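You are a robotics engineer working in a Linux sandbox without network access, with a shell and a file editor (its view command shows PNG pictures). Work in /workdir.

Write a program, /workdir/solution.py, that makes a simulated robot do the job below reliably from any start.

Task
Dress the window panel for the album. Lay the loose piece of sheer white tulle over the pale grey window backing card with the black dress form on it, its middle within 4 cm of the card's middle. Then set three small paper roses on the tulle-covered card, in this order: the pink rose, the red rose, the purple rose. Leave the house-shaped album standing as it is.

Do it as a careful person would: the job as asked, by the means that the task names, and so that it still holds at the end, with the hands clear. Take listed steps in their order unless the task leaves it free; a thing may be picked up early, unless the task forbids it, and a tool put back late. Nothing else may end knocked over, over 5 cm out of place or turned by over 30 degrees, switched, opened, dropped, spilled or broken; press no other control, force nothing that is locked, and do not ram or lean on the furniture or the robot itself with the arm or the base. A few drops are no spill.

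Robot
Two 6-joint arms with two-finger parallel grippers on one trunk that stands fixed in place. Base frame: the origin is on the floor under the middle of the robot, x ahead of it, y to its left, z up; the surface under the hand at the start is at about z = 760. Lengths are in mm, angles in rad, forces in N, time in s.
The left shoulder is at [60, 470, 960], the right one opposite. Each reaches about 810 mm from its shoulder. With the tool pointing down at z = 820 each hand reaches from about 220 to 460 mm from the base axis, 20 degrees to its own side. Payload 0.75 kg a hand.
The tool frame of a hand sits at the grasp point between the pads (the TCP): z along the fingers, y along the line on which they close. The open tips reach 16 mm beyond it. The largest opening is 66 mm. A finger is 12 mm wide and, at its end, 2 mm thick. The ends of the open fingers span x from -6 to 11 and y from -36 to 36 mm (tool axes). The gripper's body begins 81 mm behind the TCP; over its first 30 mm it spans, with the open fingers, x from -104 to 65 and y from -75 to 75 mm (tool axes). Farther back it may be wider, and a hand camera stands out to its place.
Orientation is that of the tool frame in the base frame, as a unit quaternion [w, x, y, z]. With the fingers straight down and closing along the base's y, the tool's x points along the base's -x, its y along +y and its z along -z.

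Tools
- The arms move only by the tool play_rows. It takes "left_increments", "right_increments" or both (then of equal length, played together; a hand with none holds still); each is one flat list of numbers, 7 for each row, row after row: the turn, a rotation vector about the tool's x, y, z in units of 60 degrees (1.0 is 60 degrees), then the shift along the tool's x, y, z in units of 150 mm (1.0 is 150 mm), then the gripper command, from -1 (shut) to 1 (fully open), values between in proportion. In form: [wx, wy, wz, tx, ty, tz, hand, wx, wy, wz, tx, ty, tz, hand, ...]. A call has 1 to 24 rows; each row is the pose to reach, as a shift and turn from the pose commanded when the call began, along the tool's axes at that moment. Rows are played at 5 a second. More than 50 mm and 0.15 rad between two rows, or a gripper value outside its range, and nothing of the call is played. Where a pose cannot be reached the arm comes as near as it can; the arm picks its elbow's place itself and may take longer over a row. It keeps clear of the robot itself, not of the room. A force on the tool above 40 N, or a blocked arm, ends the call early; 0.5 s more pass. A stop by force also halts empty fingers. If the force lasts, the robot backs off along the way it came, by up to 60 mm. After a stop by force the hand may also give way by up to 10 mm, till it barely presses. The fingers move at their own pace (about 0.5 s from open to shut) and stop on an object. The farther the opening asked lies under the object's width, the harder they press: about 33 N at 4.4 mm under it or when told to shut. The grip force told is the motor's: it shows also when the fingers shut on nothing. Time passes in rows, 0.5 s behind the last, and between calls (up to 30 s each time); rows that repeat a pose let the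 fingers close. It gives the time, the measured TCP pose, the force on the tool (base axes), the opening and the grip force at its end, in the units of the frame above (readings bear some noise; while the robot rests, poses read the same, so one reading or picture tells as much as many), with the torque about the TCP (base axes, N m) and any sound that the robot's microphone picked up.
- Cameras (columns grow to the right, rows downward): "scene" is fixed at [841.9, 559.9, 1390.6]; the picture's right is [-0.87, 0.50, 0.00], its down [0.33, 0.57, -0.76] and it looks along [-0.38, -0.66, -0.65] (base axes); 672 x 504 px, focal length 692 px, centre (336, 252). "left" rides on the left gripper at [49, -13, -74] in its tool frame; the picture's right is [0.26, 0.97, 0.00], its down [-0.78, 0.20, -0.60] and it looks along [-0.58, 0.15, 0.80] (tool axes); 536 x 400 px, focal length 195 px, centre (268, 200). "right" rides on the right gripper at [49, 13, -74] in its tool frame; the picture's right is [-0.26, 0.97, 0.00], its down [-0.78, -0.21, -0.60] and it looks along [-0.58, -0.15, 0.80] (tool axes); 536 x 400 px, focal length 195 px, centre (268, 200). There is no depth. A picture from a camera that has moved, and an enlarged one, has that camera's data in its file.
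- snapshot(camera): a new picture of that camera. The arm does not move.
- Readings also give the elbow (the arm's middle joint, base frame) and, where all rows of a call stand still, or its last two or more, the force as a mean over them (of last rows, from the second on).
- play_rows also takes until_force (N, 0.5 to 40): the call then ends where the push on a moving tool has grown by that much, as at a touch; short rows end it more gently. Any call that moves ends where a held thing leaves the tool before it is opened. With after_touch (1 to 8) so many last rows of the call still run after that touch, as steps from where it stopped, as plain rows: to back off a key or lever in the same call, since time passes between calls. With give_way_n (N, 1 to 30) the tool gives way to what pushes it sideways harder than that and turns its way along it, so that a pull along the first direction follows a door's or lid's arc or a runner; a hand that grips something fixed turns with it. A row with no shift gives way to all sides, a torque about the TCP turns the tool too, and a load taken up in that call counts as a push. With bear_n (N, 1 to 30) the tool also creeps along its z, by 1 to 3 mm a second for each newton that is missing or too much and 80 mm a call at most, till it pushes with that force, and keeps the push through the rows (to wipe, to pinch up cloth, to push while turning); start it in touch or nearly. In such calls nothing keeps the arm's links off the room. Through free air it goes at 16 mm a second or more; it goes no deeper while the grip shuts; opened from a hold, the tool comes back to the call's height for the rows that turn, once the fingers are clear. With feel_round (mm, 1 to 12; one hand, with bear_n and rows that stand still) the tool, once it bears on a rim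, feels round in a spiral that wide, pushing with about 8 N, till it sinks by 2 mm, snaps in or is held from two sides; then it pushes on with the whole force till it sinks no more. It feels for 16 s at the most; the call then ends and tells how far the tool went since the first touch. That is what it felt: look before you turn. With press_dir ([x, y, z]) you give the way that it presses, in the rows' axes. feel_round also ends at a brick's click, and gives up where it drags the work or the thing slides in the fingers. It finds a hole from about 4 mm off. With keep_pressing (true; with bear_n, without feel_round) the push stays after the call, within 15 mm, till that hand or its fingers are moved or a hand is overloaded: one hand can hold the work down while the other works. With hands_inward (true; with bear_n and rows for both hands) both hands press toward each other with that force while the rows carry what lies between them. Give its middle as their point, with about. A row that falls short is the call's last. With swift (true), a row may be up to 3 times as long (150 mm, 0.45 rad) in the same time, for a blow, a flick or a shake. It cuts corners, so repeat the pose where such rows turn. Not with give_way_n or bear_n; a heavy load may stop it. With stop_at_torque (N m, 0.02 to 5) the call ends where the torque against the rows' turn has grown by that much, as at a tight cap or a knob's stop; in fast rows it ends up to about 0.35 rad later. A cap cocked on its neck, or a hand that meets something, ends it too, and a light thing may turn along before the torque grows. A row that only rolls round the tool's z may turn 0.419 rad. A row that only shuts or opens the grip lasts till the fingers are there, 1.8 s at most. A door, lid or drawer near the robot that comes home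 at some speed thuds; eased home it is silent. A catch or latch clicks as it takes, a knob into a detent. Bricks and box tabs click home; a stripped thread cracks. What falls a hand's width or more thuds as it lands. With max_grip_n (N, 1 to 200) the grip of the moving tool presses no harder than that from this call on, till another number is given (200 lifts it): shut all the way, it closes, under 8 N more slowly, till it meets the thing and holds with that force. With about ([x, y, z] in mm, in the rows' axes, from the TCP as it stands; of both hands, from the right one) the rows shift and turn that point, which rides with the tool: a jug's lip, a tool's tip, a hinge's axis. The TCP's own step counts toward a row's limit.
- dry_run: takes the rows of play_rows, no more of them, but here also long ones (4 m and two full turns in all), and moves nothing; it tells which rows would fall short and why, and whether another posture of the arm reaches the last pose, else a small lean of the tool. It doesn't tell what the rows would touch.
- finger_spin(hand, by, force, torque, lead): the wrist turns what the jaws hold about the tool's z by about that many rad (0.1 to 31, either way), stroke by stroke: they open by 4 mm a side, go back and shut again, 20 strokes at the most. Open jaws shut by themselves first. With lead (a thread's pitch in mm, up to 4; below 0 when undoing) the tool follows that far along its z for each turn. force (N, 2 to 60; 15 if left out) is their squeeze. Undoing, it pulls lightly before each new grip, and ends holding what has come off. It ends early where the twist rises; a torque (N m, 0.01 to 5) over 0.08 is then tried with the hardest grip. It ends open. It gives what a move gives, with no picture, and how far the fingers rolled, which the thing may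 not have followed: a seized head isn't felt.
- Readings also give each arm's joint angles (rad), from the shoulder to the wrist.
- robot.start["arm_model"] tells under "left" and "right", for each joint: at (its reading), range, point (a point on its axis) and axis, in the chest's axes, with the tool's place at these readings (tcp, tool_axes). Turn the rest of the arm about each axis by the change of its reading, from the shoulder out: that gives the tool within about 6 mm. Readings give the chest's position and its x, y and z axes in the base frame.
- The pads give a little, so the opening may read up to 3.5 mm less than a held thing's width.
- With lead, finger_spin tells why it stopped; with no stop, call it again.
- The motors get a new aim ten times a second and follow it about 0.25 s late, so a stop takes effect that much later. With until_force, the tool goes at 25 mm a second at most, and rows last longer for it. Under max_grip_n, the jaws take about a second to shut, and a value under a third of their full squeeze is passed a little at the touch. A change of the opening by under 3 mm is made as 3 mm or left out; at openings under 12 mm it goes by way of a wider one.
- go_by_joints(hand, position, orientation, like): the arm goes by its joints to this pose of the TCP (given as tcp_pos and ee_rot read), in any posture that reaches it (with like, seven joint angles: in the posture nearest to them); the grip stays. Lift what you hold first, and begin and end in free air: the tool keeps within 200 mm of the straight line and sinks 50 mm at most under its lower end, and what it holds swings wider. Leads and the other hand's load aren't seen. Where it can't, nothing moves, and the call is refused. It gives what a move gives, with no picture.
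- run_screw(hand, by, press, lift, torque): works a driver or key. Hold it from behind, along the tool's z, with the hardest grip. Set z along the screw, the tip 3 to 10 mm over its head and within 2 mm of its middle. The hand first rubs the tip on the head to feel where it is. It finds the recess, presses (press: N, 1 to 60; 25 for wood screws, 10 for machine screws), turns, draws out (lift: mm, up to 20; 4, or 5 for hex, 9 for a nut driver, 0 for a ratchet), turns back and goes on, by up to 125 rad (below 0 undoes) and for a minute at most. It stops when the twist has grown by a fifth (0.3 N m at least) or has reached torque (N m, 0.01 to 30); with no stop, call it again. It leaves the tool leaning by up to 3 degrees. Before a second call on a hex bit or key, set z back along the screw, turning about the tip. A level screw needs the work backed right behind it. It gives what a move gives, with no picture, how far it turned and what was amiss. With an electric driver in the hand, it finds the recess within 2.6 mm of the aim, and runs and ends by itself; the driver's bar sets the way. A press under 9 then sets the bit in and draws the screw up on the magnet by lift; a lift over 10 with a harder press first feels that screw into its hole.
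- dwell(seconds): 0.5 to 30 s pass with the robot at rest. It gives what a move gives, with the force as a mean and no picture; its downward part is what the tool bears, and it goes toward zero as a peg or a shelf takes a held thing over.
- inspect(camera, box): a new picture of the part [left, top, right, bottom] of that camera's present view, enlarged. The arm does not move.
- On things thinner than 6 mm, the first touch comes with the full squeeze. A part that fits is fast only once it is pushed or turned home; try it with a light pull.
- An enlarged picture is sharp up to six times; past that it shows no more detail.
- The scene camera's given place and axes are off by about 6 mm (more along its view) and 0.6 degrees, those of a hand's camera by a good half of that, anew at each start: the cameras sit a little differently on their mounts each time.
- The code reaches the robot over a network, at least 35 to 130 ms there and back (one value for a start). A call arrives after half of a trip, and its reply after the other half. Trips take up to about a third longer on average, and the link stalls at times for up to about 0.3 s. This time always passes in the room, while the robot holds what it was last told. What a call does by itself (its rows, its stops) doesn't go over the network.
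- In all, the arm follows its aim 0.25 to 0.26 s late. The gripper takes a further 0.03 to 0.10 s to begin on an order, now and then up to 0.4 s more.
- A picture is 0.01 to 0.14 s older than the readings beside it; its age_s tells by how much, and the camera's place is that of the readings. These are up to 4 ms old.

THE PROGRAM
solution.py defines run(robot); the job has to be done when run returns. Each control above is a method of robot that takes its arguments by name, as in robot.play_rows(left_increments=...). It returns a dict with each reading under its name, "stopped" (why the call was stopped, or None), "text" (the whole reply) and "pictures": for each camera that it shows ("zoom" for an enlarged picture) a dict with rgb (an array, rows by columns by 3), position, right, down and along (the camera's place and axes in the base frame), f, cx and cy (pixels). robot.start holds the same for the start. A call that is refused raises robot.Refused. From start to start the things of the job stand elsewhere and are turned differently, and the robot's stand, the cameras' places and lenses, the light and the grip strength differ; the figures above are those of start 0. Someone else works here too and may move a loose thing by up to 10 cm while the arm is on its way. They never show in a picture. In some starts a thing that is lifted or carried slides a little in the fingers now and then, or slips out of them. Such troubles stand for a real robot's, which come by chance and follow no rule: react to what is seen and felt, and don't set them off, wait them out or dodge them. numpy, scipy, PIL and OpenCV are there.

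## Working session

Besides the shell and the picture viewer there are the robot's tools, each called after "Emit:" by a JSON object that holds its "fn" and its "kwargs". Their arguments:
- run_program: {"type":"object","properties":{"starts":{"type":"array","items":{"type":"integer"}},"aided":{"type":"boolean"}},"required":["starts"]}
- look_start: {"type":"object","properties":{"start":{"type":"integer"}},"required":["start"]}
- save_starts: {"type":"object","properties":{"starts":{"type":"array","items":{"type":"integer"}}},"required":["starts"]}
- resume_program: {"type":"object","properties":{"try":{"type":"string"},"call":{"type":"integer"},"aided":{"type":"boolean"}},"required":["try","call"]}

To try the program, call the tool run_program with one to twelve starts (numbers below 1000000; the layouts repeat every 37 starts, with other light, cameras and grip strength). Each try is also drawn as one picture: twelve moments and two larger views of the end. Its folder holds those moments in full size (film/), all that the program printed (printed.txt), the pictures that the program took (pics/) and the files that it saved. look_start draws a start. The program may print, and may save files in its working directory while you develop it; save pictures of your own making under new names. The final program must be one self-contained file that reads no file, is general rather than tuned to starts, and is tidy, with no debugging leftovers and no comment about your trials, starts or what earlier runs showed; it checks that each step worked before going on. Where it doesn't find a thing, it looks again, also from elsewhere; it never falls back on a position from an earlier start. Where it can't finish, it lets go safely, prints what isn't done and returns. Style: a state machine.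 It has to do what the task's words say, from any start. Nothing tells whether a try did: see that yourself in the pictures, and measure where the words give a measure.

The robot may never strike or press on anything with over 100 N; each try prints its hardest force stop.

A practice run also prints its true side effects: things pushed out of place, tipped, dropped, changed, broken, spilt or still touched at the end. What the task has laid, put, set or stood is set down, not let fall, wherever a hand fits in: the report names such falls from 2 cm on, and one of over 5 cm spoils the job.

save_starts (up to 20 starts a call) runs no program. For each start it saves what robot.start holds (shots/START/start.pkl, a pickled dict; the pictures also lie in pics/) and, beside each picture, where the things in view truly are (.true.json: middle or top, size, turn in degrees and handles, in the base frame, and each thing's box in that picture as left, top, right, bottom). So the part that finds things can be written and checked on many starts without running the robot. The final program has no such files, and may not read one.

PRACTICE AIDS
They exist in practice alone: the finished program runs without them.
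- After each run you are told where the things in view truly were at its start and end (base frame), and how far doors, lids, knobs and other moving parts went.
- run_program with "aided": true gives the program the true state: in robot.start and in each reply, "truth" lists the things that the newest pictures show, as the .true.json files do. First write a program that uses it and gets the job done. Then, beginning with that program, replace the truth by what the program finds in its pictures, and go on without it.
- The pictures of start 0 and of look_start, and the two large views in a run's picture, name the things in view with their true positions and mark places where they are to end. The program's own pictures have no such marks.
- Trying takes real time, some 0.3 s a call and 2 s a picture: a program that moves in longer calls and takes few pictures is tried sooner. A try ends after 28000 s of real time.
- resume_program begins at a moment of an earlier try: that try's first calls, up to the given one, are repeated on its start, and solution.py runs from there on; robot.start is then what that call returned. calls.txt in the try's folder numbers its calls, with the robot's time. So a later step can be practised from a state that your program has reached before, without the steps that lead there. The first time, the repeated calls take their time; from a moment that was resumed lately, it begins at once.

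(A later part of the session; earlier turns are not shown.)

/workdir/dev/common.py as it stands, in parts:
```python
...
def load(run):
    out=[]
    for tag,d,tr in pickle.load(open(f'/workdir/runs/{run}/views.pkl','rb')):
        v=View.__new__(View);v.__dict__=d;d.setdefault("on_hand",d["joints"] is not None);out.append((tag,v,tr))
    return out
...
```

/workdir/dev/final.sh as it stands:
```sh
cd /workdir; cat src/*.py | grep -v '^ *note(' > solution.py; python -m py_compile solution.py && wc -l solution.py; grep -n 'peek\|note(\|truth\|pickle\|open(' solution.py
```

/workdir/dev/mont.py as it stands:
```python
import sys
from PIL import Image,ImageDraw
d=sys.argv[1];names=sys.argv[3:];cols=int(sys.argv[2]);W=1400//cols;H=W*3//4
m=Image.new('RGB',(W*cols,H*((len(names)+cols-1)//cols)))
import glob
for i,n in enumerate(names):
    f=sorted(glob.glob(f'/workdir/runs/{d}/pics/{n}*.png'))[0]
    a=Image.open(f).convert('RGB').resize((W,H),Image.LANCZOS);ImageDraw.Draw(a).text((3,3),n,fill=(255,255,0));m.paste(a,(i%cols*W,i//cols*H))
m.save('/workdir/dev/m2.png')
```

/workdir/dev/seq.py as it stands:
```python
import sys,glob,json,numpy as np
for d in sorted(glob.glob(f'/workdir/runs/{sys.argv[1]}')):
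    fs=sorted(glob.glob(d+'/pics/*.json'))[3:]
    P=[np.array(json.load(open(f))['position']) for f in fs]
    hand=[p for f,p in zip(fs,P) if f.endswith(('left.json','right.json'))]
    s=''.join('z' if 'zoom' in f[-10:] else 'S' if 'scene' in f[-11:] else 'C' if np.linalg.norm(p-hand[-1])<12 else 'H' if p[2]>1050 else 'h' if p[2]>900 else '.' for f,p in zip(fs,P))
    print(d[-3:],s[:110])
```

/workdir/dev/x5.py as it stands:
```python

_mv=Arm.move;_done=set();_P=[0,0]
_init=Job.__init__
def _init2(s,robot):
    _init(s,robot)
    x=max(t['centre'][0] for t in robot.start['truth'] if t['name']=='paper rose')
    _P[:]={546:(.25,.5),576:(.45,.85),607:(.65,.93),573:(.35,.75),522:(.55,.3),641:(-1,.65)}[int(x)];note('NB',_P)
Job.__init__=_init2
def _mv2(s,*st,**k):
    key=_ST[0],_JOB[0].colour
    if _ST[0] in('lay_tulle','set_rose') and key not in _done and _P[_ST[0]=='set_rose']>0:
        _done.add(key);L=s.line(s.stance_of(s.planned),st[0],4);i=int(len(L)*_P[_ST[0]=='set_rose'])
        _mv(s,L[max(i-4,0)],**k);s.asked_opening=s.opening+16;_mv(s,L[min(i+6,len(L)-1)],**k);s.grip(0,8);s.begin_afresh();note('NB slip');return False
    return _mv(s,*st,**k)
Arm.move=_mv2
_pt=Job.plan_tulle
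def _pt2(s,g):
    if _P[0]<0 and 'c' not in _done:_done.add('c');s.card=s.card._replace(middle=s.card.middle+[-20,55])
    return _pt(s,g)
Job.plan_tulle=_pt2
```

```bash
cd /workdir && python dev/seq.py '042*' && ls runs/042_start158/pics | grep png | tail -26 | tr '\n' ' '; python dev/mont.py 042_start158 4 $(ls runs/042_start158/pics | grep png | tail -16 | cut -c1-3); cat src/d_rose.py
```

```text
155 SHHHHHHHHzhhhhCzShz.z.zCzSHHHH..Cz..Cz..Cz
156 SHHHHHHHHzhhhhCzShz.z.zCzSHHh.Cz..Cz..Cz
157 SHHHHHHHHzhhhhCzShz.z.zCzSHHHh.Cz..Cz..Cz
158 SHHHHHHHHzhhhhCzShz.z.zCzSHHh.Cz.........Cz..Cz
159 SHHHHHHHHzChhhCzShz.z.zCzSHH..Cz..Czh.Cz
160 SHHHHHHHHzhhhhCzShz.z.zCzSHH..Czh.Cz..Cz
161 SHHHHHHHHzhhhhCzShz.z.zCzSHH..Cz..Czh.Cz
162 SHHHHHHHHzhhhhCzShz.z.zCzSHH..hz.....Cz..Cz
163 SHHHHHHHHzhhhhCzShz.z.zCzSHHh.Czh.Cz..Cz
164 SHHHHHHHHzhhhhCSh..CSHHHH..h.Ch...C..C
165 SHHHHHHHHzChh.CzShz.z.zCzSHHh.Cz..Cz..Cz
166 SHHHHHHHHzhhh.CzShz.z.zCzSHh.SHHh.Cz..Czh.Cz
062_left.png 063_zoom.png 076_left.png 077_zoom.png 078_scene.png 080_left.png 083_left.png 086_left.png 089_left.png 112_left.png 113_zoom.png 117_left.png 119_left.png 122_left.png 124_left.png 138_left.png 141_left.png 144_left.png 155_left.png 157_left.png 178_left.png 179_zoom.png 183_left.png 185_left.png 208_left.png 209_zoom.png 

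# ---------------------------------------------------------------- finding the roses

CLEAR_BLOSSOM = 0.2

Blossom = namedtuple("Blossom", "place strength warmth ground_warmth seen_from")


def tints(colours):
    """How magenta and how warm colours are, whatever their brightness."""
    red, green, blue = np.moveaxis(np.log(colours + 10.0), -1, 0)
    return (red + blue) / 2 - green, red - blue


def clear_of(grid, blossoms, radius):
    return np.all([norm(grid.xy - blossom.place) > radius for blossom in blossoms], axis=0)


def find_blossoms(view, near, reach, surface=TABLE_Z):
    """Rose-sized spots that are more magenta than the table round them, the strongest first.

    A second round, blind to what the first has found, finds a paler rose that touches the red one.
    """
    grid = Grid(near, reach + 25, 2.0)
    colours, valid, _ = view.from_above(grid, surface + ROSE_Z)
    magenta = tints(masked_blur(colours, valid, 1.0))[0]
    blossoms, wanted = [], norm(grid.xy - near[:2]) < reach
    for _ in range(2):
        free = valid & clear_of(grid, blossoms, 13)
        contrast = np.float32((masked_blur(magenta, free, 2.0) - masked_blur(magenta, free, 7.0)) * free)
        peaks = (contrast > 0.04) & (contrast == cv2.dilate(contrast, disc(6))) & wanted
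        blossoms = distinct(blossoms + [seen for place in grid.xy[peaks] if (seen := measure_blossom(view, place, surface, blossoms))])
        wanted &= ~clear_of(grid, blossoms, 30)
    return blossoms


def distinct(sightings):
    """The clearest sighting of each blossom, the strongest first."""
    blossoms = []
    for blossom in sorted(sightings, key=lambda blossom: -blossom.strength):
        if all(norm(blossom.place - other.place) > 14 for other in blossoms):
            blossoms.append(blossom)
    return blossoms


def measure_blossom(view, place, surface, neighbours):
    grid = Grid(place, 34, 0.8)
    colours, valid, _ = view.from_above(grid, surface + ROSE_Z)
    valid &= clear_of(grid, neighbours, 13)
    magenta, warmth = tints(masked_blur(colours, valid, 1.5))
    sight = at_height(place, surface) - view.position
    along = sight[:2] / max(norm(sight[:2]), 1e-6)
    smear = min(2.5 * norm(sight[:2]) / abs(sight[2]), 8.0)
    for _ in range(5):
        offset = grid.xy - place
        radius = norm(offset - np.clip(offset @ along, -smear, smear)[..., None] * along)
        heart, rim = (radius < 6) & valid, (radius > 15) & (radius < 21) & valid
        if heart.sum() < 0.6 * (radius < 6).sum() or rim.sum() < 200:
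            return None
        ground, busy_ground = np.percentile(magenta[rim], [40, 72])
        body = np.clip((magenta - ground) / max(magenta[heart].mean() - ground, 1e-3) * 4 - 1, 0, 1)
        body *= valid & (radius < 13)
        place = place + (offset * body[..., None]).sum(axis=(0, 1)) / max(body.sum(), 1.0)
    strength = magenta[heart].mean() - busy_ground
    shade = tints(colours[heart].mean(axis=0))[1]
    part_of_neighbour = any(norm(place - other.place) < 35 and other.warmth - shade < 0.45 for other in neighbours)
    if strength < 0.1 or body.sum() * grid.step ** 2 < 150 or part_of_neighbour:
        return None
    return Blossom(place, strength, shade, np.median(warmth[rim]), view.position)


def find_calyx(view, near, reach):
    """The place of an overturned rose, which shows its green underside, or None."""
    grid = Grid(near, reach + 25, 1.0)
    colours, valid, _ = view.from_above(grid, TABLE_Z + ROSE_HEIGHT)
    green = -tints(masked_blur(colours, valid, 1.5))[0]
    ring = disc(19) - np.pad(disc(16), 3)
    contrast = (masked_blur(green, valid, 4.0) - cv2.dilate(np.float32(np.where(valid, green, -1)), ring)) * ~grow(~valid, 8)
    contrast *= norm(grid.xy - near) < reach
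    return grid.place(np.unravel_index(contrast.argmax(), contrast.shape)) if contrast.max() > 0.1 else None


def confirms(blossom, other):
    """Only what lies on the table shows on the same spot of it when seen from two different places."""
    baseline = norm(blossom.seen_from - other.seen_from)
    return baseline > 50 and norm(blossom.place - other.place) < 6 + 0.03 * baseline


def colours_by_rank(blossoms):
    """Of the three roses the purple one looks coolest and the red one warmest. Empty unless three clearly differ."""
    for trio in combinations(blossoms[:4], 3):
        trio = sorted(trio, key=lambda blossom: blossom.warmth)
        if (np.diff([blossom.warmth for blossom in trio]) > [0.18, 0.28]).all():
            return dict(zip(("purple", "pink", "red"), trio))
    return {}


def colours_by_table(blossoms):
    """Less sure: beside the wood the red rose looks warmer, the purple one cooler and the pink one alike."""
    def colour(blossom):
        difference = blossom.warmth - blossom.ground_warmth
        return "red" if difference > 0.33 else "pink" if difference > -0.65 * blossom.strength else "purple"

    return {colour(blossom): blossom for blossom in sorted(blossoms, key=lambda blossom: blossom.strength)}
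```

View /workdir/dev/m2.png

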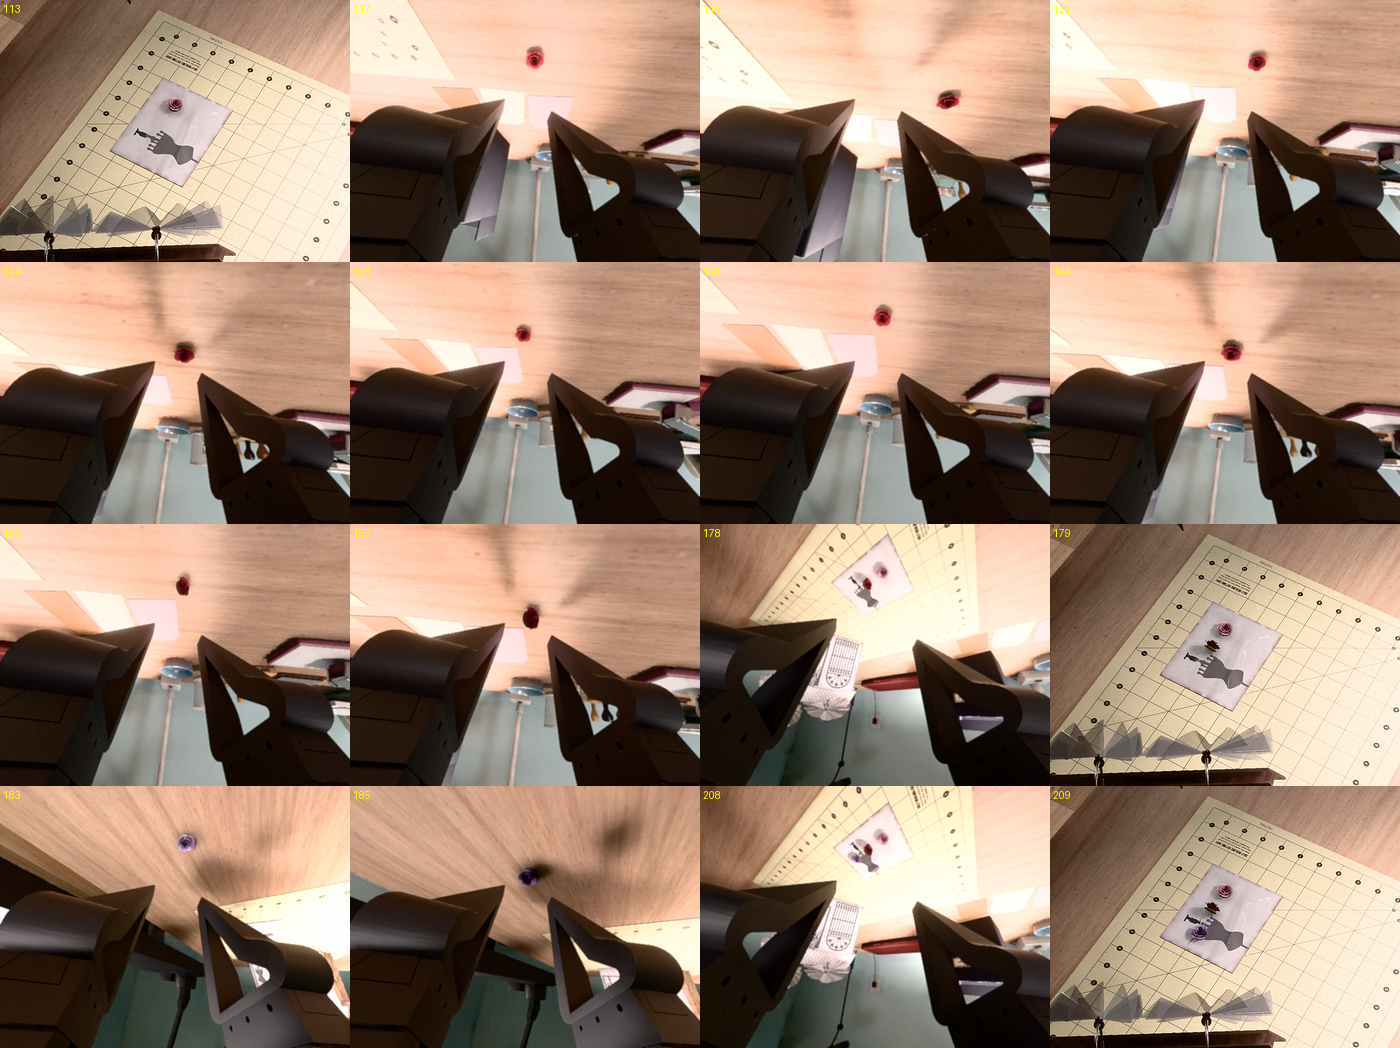

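```bash
cd /workdir && cat src/g_arm.py && sed -n 100,150p runs/042_start158/calls.txt | awk '{printf "%s:%s:%s ", $1,$2,substr($4,1,2)}' && sh dev/build.sh
```

```text
TIP = np.array([2.5, 0.0, 16.0])
TIP_HALF_WIDTH = 6.0
ROWS_PER_CALL = 24


class Stance(namedtuple("Stance", "place height heading lean cant", defaults=[0.0])):
    """The fingertips' middle over the table, the z of their lowest edge, and how the fingers lean ahead and aside."""

    def pose(self):
        axes = turn(at_height(self.cant * toward(self.heading), 0)) @ tool_axes(self.heading, self.lean)
        return at_height(self.place, self.height + TIP_HALF_WIDTH * abs(np.sin(self.lean))) - axes @ TIP, axes

    def at(self, height):
        return self._replace(height=height)


def between(begin, end, shift, angle):
    """Poses after the first up to the second, no farther apart than the shift and the angle."""
    swing = turn_vector(begin[1].T @ end[1])
    count = int(max(1, np.ceil(norm(end[0] - begin[0]) / shift), np.ceil(norm(swing) / angle)))
    return [(begin[0] + part * (end[0] - begin[0]), begin[1] @ turn(part * swing))
            for part in np.arange(1, count + 1) / count]


class Arm:
    """One arm, moved by the true place of its fingertips, with the joints' errors and friction made up for."""

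    def __init__(self, robot, side):
        self.robot, self.side = robot, side
        self.linkage = Linkage(robot.start, side)
        self.joint_error = np.zeros(6)
        self.lead_trim = np.zeros((2, 6))
        self.asked_opening = FULL_OPENING
        self.take_in(robot.start)
        self.begin_afresh()
        camera = View(robot.start["pictures"][side])
        position, axes = self.reading
        self.mount = (camera.position - position) @ axes, axes.T @ camera.axes

    def take_in(self, reply):
        w, x, y, z = reply[self.side + "_ee_rot"]
        self.reading = np.array(reply[self.side + "_tcp_pos"], float), Rotation.from_quat([x, y, z, w]).as_matrix()
        self.joints = self.linkage.joints(*self.reading)
        self.opening = reply[self.side + "_gripper_width"]

    def begin_afresh(self):
        self.aim, self.planned, self.share = self.reading, self.joints, np.full(6, 0.5)

    @property
    def stance(self):
        return self.stance_of(self.joints)

    def stance_of(self, joints):
        position, axes = self.linkage.pose(joints + self.joint_error)
        tip = position + axes @ TIP
        heading, lean = np.arctan2(-axes[0, 1], axes[1, 1]), np.arctan2(-axes[2, 0], -axes[2, 2])
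        return Stance(tip[:2], tip[2] - TIP_HALF_WIDTH * abs(np.sin(lean)), heading, lean, np.arcsin(axes[2, 1]))

    def outward(self, place):
        return bearing(self.linkage.shoulder, place)

    def distance(self, places):
        return norm(places - self.linkage.shoulder[:2])

    def line(self, begin, end, pace):
        """Stances along a straight line, with the hand turning the way that its wrist allows."""
        ends = np.array([[*place, height, self.outward(place) + wrap(heading - self.outward(place)), lean, cant]
                         for place, height, heading, lean, cant in (begin, end)])
        change = ends[1] - ends[0]
        count = int(np.ceil(max(norm(change[:3]) / pace, norm(change[3:]) / 0.11, 1)))
        return [Stance(row[:2], *row[2:]) for row in np.linspace(*ends, count + 1)[1:]]

    def leads(self, joints):
        """How far each joint's aim has to lie ahead for the joint to turn backward, or forward."""
        lever = (self.linkage.upper * np.cos(joints[1]) + self.linkage.fore * np.cos(joints[1] + joints[2])) / 450
        backward = [-0.0025, 0.005 - 0.033 * lever, -0.011, -0.003, -0.006, -0.002]
        forward = [0.0025, 0.023 - 0.010 * lever, 0.007, 0.003, 0.003, 0.002]
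        return np.array([backward, forward]) + self.lead_trim

    def learn_leads(self, before):
        lead = self.linkage.joints(*self.aim) - self.joints
        for way, sign in enumerate((-1, 1)):
            slid = (self.share == way) & (sign * (self.joints - before) > 0.006)
            self.lead_trim[way] += 0.7 * slid * np.clip(lead - self.leads(self.joints)[way], -0.006, 0.006)
        self.lead_trim = np.clip(self.lead_trim, -0.012, 0.012)

    def play(self, aims, **options):
        """Play the aims (poses as the motors read them). False if the arm was stopped or fell short."""
        for first in range(0, len(aims), ROWS_PER_CALL):
            chunk = aims[first:first + ROWS_PER_CALL]
            origin, frame = self.aim
            rows = [np.r_[turn_vector(frame.T @ axes) / (np.pi / 3), (position - origin) @ frame / 150,
                          2 * self.asked_opening / FULL_OPENING - 1] for position, axes in chunk]
            reply = self.robot.play_rows(**{self.side + "_increments": np.ravel(rows).tolist()}, **options)
            self.take_in(reply)
            if reply["stopped"] or "out of reach" in reply["text"]:
                note("halted", reply["text"].split("\n")[-2:])
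                self.begin_afresh()
                return False
            self.aim = chunk[-1]
        return True

    def move(self, *stances, pace=30.0, in_free_air=True):
        """Go through the stances in straight lines at this pace (mm a row)."""
        before, aims = self.joints, [self.aim]
        for begin, end in zip((self.stance_of(self.planned),) + stances, stances):
            for stance in self.line(begin, end, pace):
                joints = self.linkage.joints(*stance.pose()) - self.joint_error
                backward, forward = self.leads(joints)
                self.share, self.planned = np.clip(self.share + (joints - self.planned) / 0.002, 0, 1), joints
                aims += between(aims[-1], self.linkage.pose(joints + backward + self.share * (forward - backward)), 48, 0.14)
        arrived = self.play(aims[1:] + aims[-1:])
        if arrived and in_free_air:
            self.learn_leads(before)
        note("   mv", np.r_[stance.place, stance.height], np.degrees(stance[2:]), "err", np.r_[self.stance.place - stance.place, self.stance.height - stance.height], self.opening)
        return arrived

    def grip(self, opening, force=200.0):
        """Move the fingers and wait till they are at rest."""
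        self.asked_opening = opening
        for _ in range(5):
            before = self.opening
            self.play([self.aim] * 3, max_grip_n=force)
            if min(abs(self.opening - before), abs(self.opening - opening)) < 0.6:
                return

    def lower(self, stance, surface, press=5.0):
        """Creep down till the fingertips are at the stance's height, or lag their aim by the press (mm) on the surface."""
        goal = max(stance.height, surface) + 10
        if not self.move(stance.at(goal), pace=6):
            return False
        stance = stance._replace(place=2 * stance.place - self.stance.place)
        least_lag = self.stance.height - goal
        while self.stance.height > stance.height + 0.7:
            goal -= np.clip(self.stance.height - stance.height, 1.5, 2.5)
            if not self.move(stance.at(goal), in_free_air=False):
                return False
            lag = self.stance.height - goal
            least_lag = max(min(least_lag, lag), -2.0)
            if lag - least_lag > (press if self.stance.height < surface + 3 else 11):
                return self.stance.height < surface + 6
        return True

    def ease(self, rise):
        planned = self.stance_of(self.planned)
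        self.move(planned.at(planned.height + rise), in_free_air=False)
100:158.3:sn 101:159.6:pl 102:161.6:pl 103:161.7:sn 104:163.3:pl 105:163.4:sn 106:164.8:pl 107:165.8:pl 108:166.8:pl 109:167.9:pl 110:168.9:pl 111:171.5:pl 112:173.2:pl 113:175.2:pl 114:176.8:pl 115:178.3:pl 116:179.9:pl 117:180.0:sn 118:181.3:pl 119:182.7:pl 120:182.8:sn 121:184.7:pl 122:184.8:sn 123:186.2:pl 124:187.2:pl 125:188.2:pl 126:189.2:pl 127:191.6:pl 128:192.8:pl 129:194.9:pl 130:196.4:pl 131:198.0:pl 132:198.1:sn 133:199.9:pl 134:200.0:sn 135:201.5:pl 136:202.5:pl 137:203.5:pl 138:204.5:pl 139:205.5:pl 140:206.5:pl 141:209.3:pl 142:210.5:pl 143:212.3:pl 144:217.7:pl 145:218.9:pl 146:219.9:pl 147:220.9:pl 148:221.9:pl 149:223.4:pl 150:225.4:pl 
```

Emit:
{"fn": "run_program", "kwargs": {"starts": [158], "aided": true}}

```text
start 158: the program ran to its end; ended at 280 s after 189 calls; force stops 0; side effects: none; picture: runs/043_start158/film.png
truly, at the start (base frame, mm): tulle piece middle [304.0, -33.0, 763.0], its own corners [[258.0, 21.0, 760.0], [266.0, -86.0, 760.0], [348.0, -86.0, 760.0], [340.0, 21.0, 760.0]], 100% lying open; window backing top [467.0, -28.0, 763.0], turned -92.0 degrees; paper rose middle [466.0, 258.0, 764.0], turned -175.0 degrees; paper rose middle [660.0, 227.0, 764.0], turned -10.0 degrees; paper rose middle [411.0, 258.0, 764.0], turned 81.0 degrees; mini album middle [553.0, -286.0, 866.0], turned -138.0 degrees; small tulle bow middle [494.0, -275.0, 969.0], its own corners [[508.0, -254.0, 995.0], [493.0, -268.0, 999.0], [473.0, -282.0, 994.0], [517.0, -248.0, 987.0]], 22% lying open; small tulle bow knot middle [496.0, -279.0, 954.0], turned to -0.1 degrees (shut 0.0, open 188.0); window backing middle [467.0, -28.0, 762.0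], turned -90.0 degrees; large tulle bow middle [568.0, -223.0, 956.0], its own corners [[520.0, -255.0, 946.0], [576.0, -213.0, 978.0], [587.0, -200.0, 924.0], [611.0, -191.0, 932.0]], 32% lying open; large tulle bow knot middle [570.0, -232.0, 954.0], turned to -0.1 degrees (shut 0.0, open 188.0); album cover middle [525.0, -242.0, 860.0], turned to 24.8 degrees (shut 0.0, open 255.0); striped album page middle [545.0, -265.0, 847.0], turned to 8.5 degrees (shut 0.0, open 255.0); flowered album page middle [546.0, -272.0, 850.0], turned to 9.6 degrees (shut 0.0, open 255.0); craft mat top [527.0, -118.0, 761.0], turned -90.0 degrees; dotted album page middle [555.0, -286.0, 850.0], turned to 2.7 degrees (shut 0.0, open 255.0)
truly, at the end (base frame, mm): tulle piece middle [472.0, -29.0, 766.0], its own corners [[423.0, 23.0, 764.0], [441.0, -84.0, 763.0], [512.0, -81.0, 768.0], [506.0, 25.0, 763.0]], 100% lying open; window backing top [467.0, -28.0, 763.0], turned -92.0 degrees; paper rose middle [450.0, -3.0, 768.0], turned 135.0 degrees; paper rose middle [458.0, -22.0, 768.0], turned -44.0 degrees; paper rose middle [453.0, -56.0, 768.0], turned 166.0 degrees; mini album middle [553.0, -286.0, 866.0], turned -138.0 degrees; small tulle bow middle [494.0, -275.0, 969.0], its own corners [[508.0, -254.0, 995.0], [493.0, -268.0, 999.0], [473.0, -282.0, 994.0], [517.0, -248.0, 987.0]], 23% lying open; small tulle bow knot middle [496.0, -279.0, 954.0], turned to -0.1 degrees (shut 0.0, open 188.0); large tulle bow knot middle [570.0, -232.0, 954.0], turned to -0.1 degrees (shut 0.0, open 188.0); dotted album page middle [555.0, -286.0, 850.0], turned to 2.7 degrees (shut 0.0, open 255.0); flowered album page middle [546.0, -272.0, 850.0], turned to 9.6 degrees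 (shut 0.0, open 255.0); album cover middle [525.0, -242.0, 860.0], turned to 24.8 degrees (shut 0.0, open 255.0); striped album page middle [545.0, -265.0, 847.0], turned to 8.4 degrees (shut 0.0, open 255.0); large tulle bow middle [568.0, -223.0, 956.0], its own corners [[520.0, -255.0, 946.0], [576.0, -213.0, 978.0], [587.0, -200.0, 923.0], [611.0, -191.0, 932.0]], 32% lying open; window frame middle [554.0, 555.0, 761.0], turned -93.0 degrees
truly, parts that move: small tulle bow knot turns from 0 (shut) to 188 (open) degrees: -0.1 at the start, -0.1 to -0.1 on the way, -0.1 at the end; large tulle bow knot turns from 0 (shut) to 188 (open) degrees: -0.1 at the start, -0.1 to -0.1 on the way, -0.1 at the end; album cover turns from 0 (shut) to 255 (open) degrees: 24.8 at the start, 24.8 to 24.8 on the way, 24.8 at the end; striped album page turns from 0 (shut) to 255 (open) degrees: 8.5 at the start, 8.4 to 8.5 on the way, 8.4 at the end; flowered album page turns from 0 (shut) to 255 (open) degrees: 9.6 at the start, 9.6 to 9.6 on the way, 9.6 at the end; dotted album page turns from 0 (shut) to 255 (open) degrees: 2.7 at the start, 2.7 to 2.7 on the way, 2.7 at the end; desk lamp head turns from 0 (shut) to 50 (open) degrees: 0 at the start, 0 to 0 on the way, 0 at the end
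```

```bash
cd /workdir && awk '/STATE sort_roses/{p=1} p' runs/043_start158/log.txt | cut -c1-220 | head -120
```

```text
STATE sort_roses
   mv [553.2, 273.3, 1030.0] [-21.8, 20.0, 0.0] err [-3.5, -0.9, -3.4] 65.7
    TRUE tulle [472, -28, 769] top 782 open 10 rot 7; rose [466, 258, 764]/0; rose [660, 227, 764]/0; rose [411, 258, 764]/0
  rose? [658.4, 231.3] [[[655.9, 232.2], 0.33, 0.92, 0.33]] []
   mv [400.6, 268.1, 1030.0] [-30.7, 0.0, 0.0] err [-4.5, 0.4, -0.6] 65.7
    TRUE tulle [472, -28, 769] top 782 open 10 rot 7; rose [466, 258, 764]/0; rose [660, 227, 764]/0; rose [411, 258, 764]/0; card [467, -28]
  rose? [409.6, 262.8] [[[409.2, 262.4], 0.26, 0.02, 0.42], [[464.1, 262.2], 0.2, 0.36, 0.42]] []
   mv [279.6, 185.3, 1030.0] [-52.4, 0.0, 0.0] err [1.9, -0.9, -1.1] 65.7
  rose? [286.0, 177.0] [[[410.0, 262.0], 0.25, 0.05, 0.42], [[464.7, 261.9], 0.17, 0.33, 0.4]] []
   mv [271.6, 8.3, 1030.0] [-65.4, 5.0, 0.0] err [-2.7, 0.6, -3.0] 65.7
  rose? [286.0, -23.0] [] [[[184.8, -22.6], 0.13]]
   mv [457.6, 196.5, 1030.0] [-34.5, 5.0, 0.0] err [-2.3, -1.1, 2.4] 65.7
  rose? [486.0, 177.0] [[[409.4, 262.8], 0.28, -0.02, 0.41], [[657.1, 231.6], 0.22, 0.79, 0.3], [[464.2, 262.5], 0.21, 0.35, 0.42]] []
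STATE choose_step
STATE pick_rose
  pair 0.39 [0.0, 19.0, 0.0, -50.1, 23.0, 0.0]
   mv [466.5, 262.5, 831.0] [-0.0, 19.0, 0.0] err [4.4, -1.0, 2.4] 37.5
  rose 70 [464.2, 262.5] [[463.3, 261.6], 0.23, 0.34, 0.41]
   mv [465.6, 261.6, 783.0] [0.0, 19.0, 0.0] err [2.5, -0.2, 0.9] 37.5
  rose 22 [463.3, 261.6] [[462.6, 261.1], 0.42, 0.49, 0.42]
   mv [464.8, 261.1, 771.0] [0.0, 19.0, 0.0] err [1.4, 1.3, 0.2] 37.5
   mv [463.5, 259.8, 768.5] [-0.0, 19.0, 0.0] err [1.1, 3.0, -1.1] 37.5
   mv [463.5, 259.8, 766.0] [-0.0, 19.0, 0.0] err [0.2, 2.7, -0.5] 37.5
   mv [463.5, 259.8, 763.5] [-0.0, 19.0, 0.0] err [-0.2, 2.4, -1.3] 37.5
   mv [463.5, 259.8, 762.0] [-0.0, 19.0, 0.0] err [0.2, 1.9, -0.6] 37.5
  grip 18.0 760.83
halted ['chest axes: [[1.0, 0.0, 0.0], [0.0, 1.0, 0.0], [0.0, 0.0, 1.0]]', 'stopped in row 4 (left hand): the held thing left the tool; the commanded pose is now the measured one']
   mv [464.8, 261.1, 791.0] [0.0, 19.0, 0.0] err [-1.4, -2.7, -5.6] 0.0
STATE pick_rose
  pair 0.39 [0.0, 19.0, 0.0, -50.1, 23.0, 0.0]
   mv [464.8, 261.1, 831.0] [-0.0, 19.0, 0.0] err [-0.8, -1.1, -2.4] 38.1
    TRUE tulle [472, -28, 769] top 782 open 10 rot 7; rose [466, 253, 764]/0; rose [660, 227, 764]/0; rose [411, 258, 764]/0; card [467, -28]
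  rose 70 [462.6, 261.1] [[463.9, 256.4], 0.23, 0.34, 0.4]
   mv [466.1, 256.4, 783.0] [-0.0, 19.0, 0.0] err [-0.5, 1.4, -1.3] 38.1
  rose 22 [463.9, 256.4] [[463.0, 255.9], 0.42, 0.5, 0.42]
   mv [465.3, 255.9, 771.0] [-0.0, 19.0, 0.0] err [-0.4, 1.5, -0.0] 38.1
   mv [465.7, 254.4, 768.5] [0.0, 19.0, 0.0] err [1.4, 0.8, 0.4] 38.1
   mv [465.7, 254.4, 766.0] [0.0, 19.0, 0.0] err [1.9, -0.5, 1.1] 38.1
   mv [465.7, 254.4, 763.5] [0.0, 19.0, 0.0] err [2.6, -0.5, 1.5] 38.1
   mv [465.7, 254.4, 761.0] [0.0, 19.0, 0.0] err [2.9, -0.2, 2.0] 38.1
   mv [465.7, 254.4, 759.0] [0.0, 19.0, 0.0] err [2.4, -0.3, 1.3] 38.1
  grip 18.6 759.81
   mv [465.3, 255.9, 791.0] [-0.0, 19.0, 0.0] err [0.3, -0.3, -1.0] 18.6
STATE set_rose
halted ['chest axes: [[1.0, 0.0, 0.0], [0.0, 1.0, 0.0], [0.0, 0.0, 1.0]]', 'stopped in row 7 (left hand): the held thing left the tool; the commanded pose is now the measured one']
   mv [450.0, 1.0, 791.0] [-50.1, 23.0, 0.0] err [8.8, 141.5, -0.9] 0.0
    TRUE tulle [472, -28, 769] top 782 open 10 rot 7; rose [460, 177, 764]/0; rose [660, 227, 764]/0; rose [411, 258, 764]/0; card [467, -28]
  release 0.0 790.06 
   mv [458.7, 142.9, 815.0] [-22.5, 20.6, 0.4] err [0.6, -3.7, 2.3] 30.0
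STATE find_rose
    TRUE tulle [472, -28, 769] top 782 open 10 rot 7; rose [460, 177, 764]/0; rose [660, 227, 764]/0; card [467, -28]
   mv [432.2, 164.4, 1030.0] [-39.4, 5.0, 0.0] err [-2.0, -1.8, -1.2] 30.0
    TRUE tulle [472, -28, 769] top 782 open 10 rot 7; rose [460, 177, 764]/0; rose [660, 227, 764]/0; rose [411, 258, 764]/0; card [467, -28]
  rose? [458.8, 142.5] [[[656.8, 230.7], 0.26, 0.75, 0.2]] [[[409.6, 262.5], 0.27], [[457.9, 181.2], 0.2]]
   mv [324.4, 257.0, 1030.0] [3.7, 15.0, 0.0] err [0.9, 3.2, 2.9] 66.0
  rose? [409.6, 262.5] [[[409.0, 262.5], 0.26, 0.03, 0.42], [[457.2, 181.0], 0.2, 0.38, 0.46]] []
STATE choose_step
STATE pick_rose
  pair 0.26 [330.0, 19.0, 0.0, -50.1, 23.0, 0.0]
   mv [459.2, 179.8, 831.0] [-30.0, 19.0, 0.0] err [-1.5, -0.5, 1.0] 38.1
    TRUE tulle [472, -28, 769] top 782 open 10 rot 7; rose [460, 177, 764]/0; rose [660, 227, 764]/0; card [467, -28]
  rose 70 [457.2, 181.0] [[457.2, 180.9], 0.24, 0.35, 0.45]
   mv [459.2, 179.8, 783.0] [-30.0, 19.0, 0.0] err [0.7, -2.2, 1.6] 38.1
    TRUE tulle [472, -28, 769] top 782 open 10 rot 7; rose [460, 177, 764]/0; rose [660, 227, 764]/0; rose [411, 258, 764]/0; card [467, -28]
  rose 22 [457.2, 180.9] [[456.8, 180.9], 0.28, 0.4, 0.47]
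   mv [458.8, 179.8, 771.0] [-30.0, 19.0, 0.0] err [-0.3, -1.4, -1.3] 38.1
   mv [459.0, 181.2, 768.5] [-30.0, 19.0, 0.0] err [-0.1, -2.2, 0.8] 38.1
   mv [459.0, 181.2, 766.0] [-30.0, 19.0, 0.0] err [1.7, -2.6, 1.5] 38.1
   mv [459.0, 181.2, 763.5] [-30.0, 19.0, 0.0] err [1.3, -2.1, 1.4] 38.1
   mv [459.0, 181.2, 761.0] [-30.0, 19.0, 0.0] err [1.3, -2.3, 1.1] 38.1
   mv [459.0, 181.2, 759.5] [-30.0, 19.0, 0.0] err [1.4, -1.5, 0.7] 38.1
  grip 19.2 759.08
   mv [458.8, 179.8, 791.0] [-30.0, 19.0, 0.0] err [2.6, -0.7, -0.8] 19.2
STATE set_rose
   mv [450.0, 1.0, 791.0] [-50.1, 23.0, 0.0] err [2.0, 1.2, 0.5] 19.2
   mv [450.0, 1.0, 782.8] [-50.1, 23.0, 0.0] err [0.2, 0.2, -1.0] 19.2
   mv [449.8, 0.8, 780.3] [-50.1, 23.0, 0.0] err [0.5, 0.2, 0.2] 19.2
   mv [449.8, 0.8, 777.8] [-50.1, 23.0, 0.0] err [1.2, -0.8, 2.3] 19.2
   mv [449.8, 0.8, 775.3] [-50.1, 23.0, 0.0] err [1.3, -1.0, 2.4] 19.2
   mv [449.8, 0.8, 772.8] [-50.1, 23.0, 0.0] err [0.9, -0.8, 2.9] 19.2
   mv [449.8, 0.8, 770.3] [-50.1, 23.0, 0.0] err [0.3, -0.7, 1.3] 19.2
    TRUE tulle [472, -28, 769] top 782 open 10 rot 7; rose [450, -3, 776]/4; rose [660, 227, 764]/0; card [467, -28]
  release 19.2 771.56 
   mv [450.5, -0.1, 815.0] [-50.3, 23.4, 0.1] err [0.7, -0.3, 1.1] 29.4
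STATE check_panel
   mv [430.8, 26.1, 910.0] [-50.1, 25.0, 0.0] err [2.6, -2.1, 3.9] 29.4
    TRUE tulle [472, -28, 767] top 781 open 10 rot 7; rose [452, -3, 768]/5; rose [660, 227, 764]/0; card [467, -28]
  card [[[466.0, -23.0], 0.01, 0.88], [[466.0, -23.0], 0.01, 0.89]] [[466.0, -23.0], -0.02, 0.89]
  check [450.2, 0.1] [[450.2, 2.1], 0.18, 0.33, 0.11]
  tulle [[466.0, -23.0], 0.0, 2.15] off card 0.0
STATE choose_step
STATE pick_rose
  pair 0.04 [345.0, 27.0, 0.0, -50.1, 27.0, 0.0]
   mv [659.0, 231.4, 831.0] [-15.0, 27.0, 0.0] err [-1.5, -3.4, -0.1] 38.1
  rose 70 [655.9, 232.2] [[655.2, 231.9], 0.47, 0.99, 0.24]
   mv [658.3, 231.1, 783.0] [-15.0, 27.0, 0.0] err [-0.2, 0.4, -1.2] 38.1
  rose 22 [655.2, 231.9] [[654.1, 231.6], 0.47, 1.07, 0.32]
   mv [657.2, 230.8, 771.0] [-15.0, 27.0, 0.0] err [-0.6, 0.9, 1.0] 38.1
   mv [657.8, 229.9, 768.5] [-15.0, 27.0, 0.0] err [-0.3, -0.3, -2.6] 38.1
   mv [657.8, 229.9, 766.0] [-15.0, 27.0, 0.0] err [-0.7, -0.9, -3.4] 38.1
   mv [657.8, 229.9, 764.4] [-15.0, 27.0, 0.0] err [-0.6, -1.0, -1.8] 38.1
   mv [657.8, 229.9, 762.8] [-15.0, 27.0, 0.0] err [-0.8, -0.9, -3.0] 38.1
  grip 18.9 759.88
   mv [657.2, 230.8, 791.0] [-15.0, 27.0, 0.0] err [2.3, -3.7, 2.4] 18.9
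STATE set_rose
halted ['chest axes: [[1.0, 0.0, 0.0], [0.0, 1.0, 0.0], [0.0, 0.0, 1.0]]', 'stopped in row 20 (left hand): the held thing left the tool; the commanded pose is now the measured one']
   mv [455.0, -25.4, 791.0] [-50.1, 27.0, 0.0] err [1.4, 0.2, -1.1] 0.0
    TRUE tulle [472, -29, 766] top 780 open 10 rot 6; rose [450, -3, 768]/1; rose [458, -22, 768]/0; card [467, -28]
  release 0.0 789.94 
   mv [456.0, -26.2, 815.0] [-49.9, 27.0, 0.1] err [3.2, -2.7, 10.2] 30.0
STATE check_panel
   mv [430.8, 26.1, 910.0] [-50.1, 25.0, 0.0] err [0.7, -0.8, 6.0] 30.0
  card [[[468.0, 12.0], -1.17, 0.69], [[465.0, 15.0], -1.17, 0.73]] [[466.0, -23.0], 0.01, 0.88]
  check [450.2, 2.1] [[448.4, 2.5], 0.19, 0.33, 0.11]
  check [456.4, -25.3] [[455.5, -16.5], 0.59, 1.11, 0.11]
  tulle [[469.0, -23.0], 0.0, 2.01] off card 3.0
STATE choose_step
STATE pick_rose
  pair 0.6 [225.0, 27.0, 0.0, -50.1, 27.0, 0.0]
   mv [407.2, 260.6, 831.0] [-135.0, 27.0, 0.0] err [-1.6, -0.4, -1.0] 38.1
```

```bash
cd /workdir && sh dev/final.sh && cat dev/x5.py; echo ------; cat dev/x6.py | head -40; echo -----; grep -l stroke runs/*/log.txt; grep -oh 'rose \[[0-9, -]*\]/[0-9]*' runs/*/log.txt | awk -F'[][,/]' '{z=$4+0;t=$6+0; if(t>25 && z<774) print z,t}' | sort | uniq -c | sort -k1,1nr | head -20; python - <<'EOF'
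import json
for t in json.load(open('/workdir/shots/0/pics/000_scene.true.json'))['things']:
    if t['name']=='paper rose':print(t)
EOF
```

```text
1432 solution.py
------

_done=Counter();_pr=Job.pick_rose;_rr=Job.right_rose;MOST_VISITS=40
def pick_rose(s):
    if _done[s.colour]<3:
        _done[s.colour]+=1;seen=s.recognise(s.colour,find_blossoms(s.look_at(s.rose.place,TABLE_Z+90)[0],s.rose.place,130),12)
        if seen:s.note_rose(s.colour,seen.place)
        note('NB flip');p=s.rose.place
        a,b=min(([Stance(p-4*toward(h),761,h,np.radians(-40)),Stance(p-4*toward(h),760+105,h,np.radians(85))] for h in np.radians(np.arange(0,360,15))),key=lambda k:s.planner.way_cost(k[0].at(865),k[1]))
        s.arm.grip(38);s.planner.travel(a.at(791));s.arm.lower(a,760);s.close_on_rose();s.arm.move(a.at(865),b,pace=15);s.arm.grip(38);note('  stroke',peek())
        v=s.look_at(p,CLEAR_Z)
        return s.find_overturned_rose if find_calyx(v[0],p,150) is not None else s.find_rose
    return _pr(s)
def right_rose(s):
    _done[s.colour]+=1;return _rr(s)
Job.pick_rose=pick_rose;Job.right_rose=right_rose
-----
runs/031_start102/log.txt
runs/031_start4/log.txt
runs/032_start102/log.txt
runs/032_start4/log.txt
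     21 764 180
      6 773 67
      5 765 173
      5 765 176
      3 767 177
      3 771 29
      3 772 31
      2 771 27
      2 772 30
      2 773 68
      1 765 180
      1 768 38
      1 770 74
      1 770 90
      1 771 26
      1 771 33
      1 772 32
      1 772 35
      1 773 64
      1 773 66
{'name': 'paper rose', 'centre': [415.0, 207.0, 764.0], 'size': [21.0, 20.0, 8.0], 'yaw': 115.0, 'tilt': 0, 'foot_top_z': [760.0, 768.0], 'box': [490, 359, 507, 373]}
{'name': 'paper rose', 'centre': [546.0, 249.0, 764.0], 'size': [21.0, 20.0, 8.0], 'yaw': 24.0, 'tilt': 0, 'foot_top_z': [760.0, 768.0], 'box': [420, 431, 438, 448]}
{'name': 'paper rose', 'centre': [457.0, 311.0, 764.0], 'size': [21.0, 20.0, 8.0], 'yaw': -127.0, 'tilt': 0, 'foot_top_z': [760.0, 768.0], 'box': [522, 438, 541, 455]}
```

```bash
cd /workdir && python - <<'EOF'
from PIL import Image
d='runs/042_start158/pics/'
items=[('144_left',278,135),('155_left',280,93),('157_left',277,144),('178_left',255,91),('179_zoom',311,234),('209_zoom',311,234)]
m=Image.new('RGB',(1380,230))
for i,(n,x,y) in enumerate(items):
    m.paste(Image.open(d+n+'.png').convert('RGB').crop((x-32,y-32,x+32,y+32)).resize((230,230),Image.BICUBIC),(230*i,0))
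m.save('dev/m1.png')
EOF
```

```text
(no output)
```

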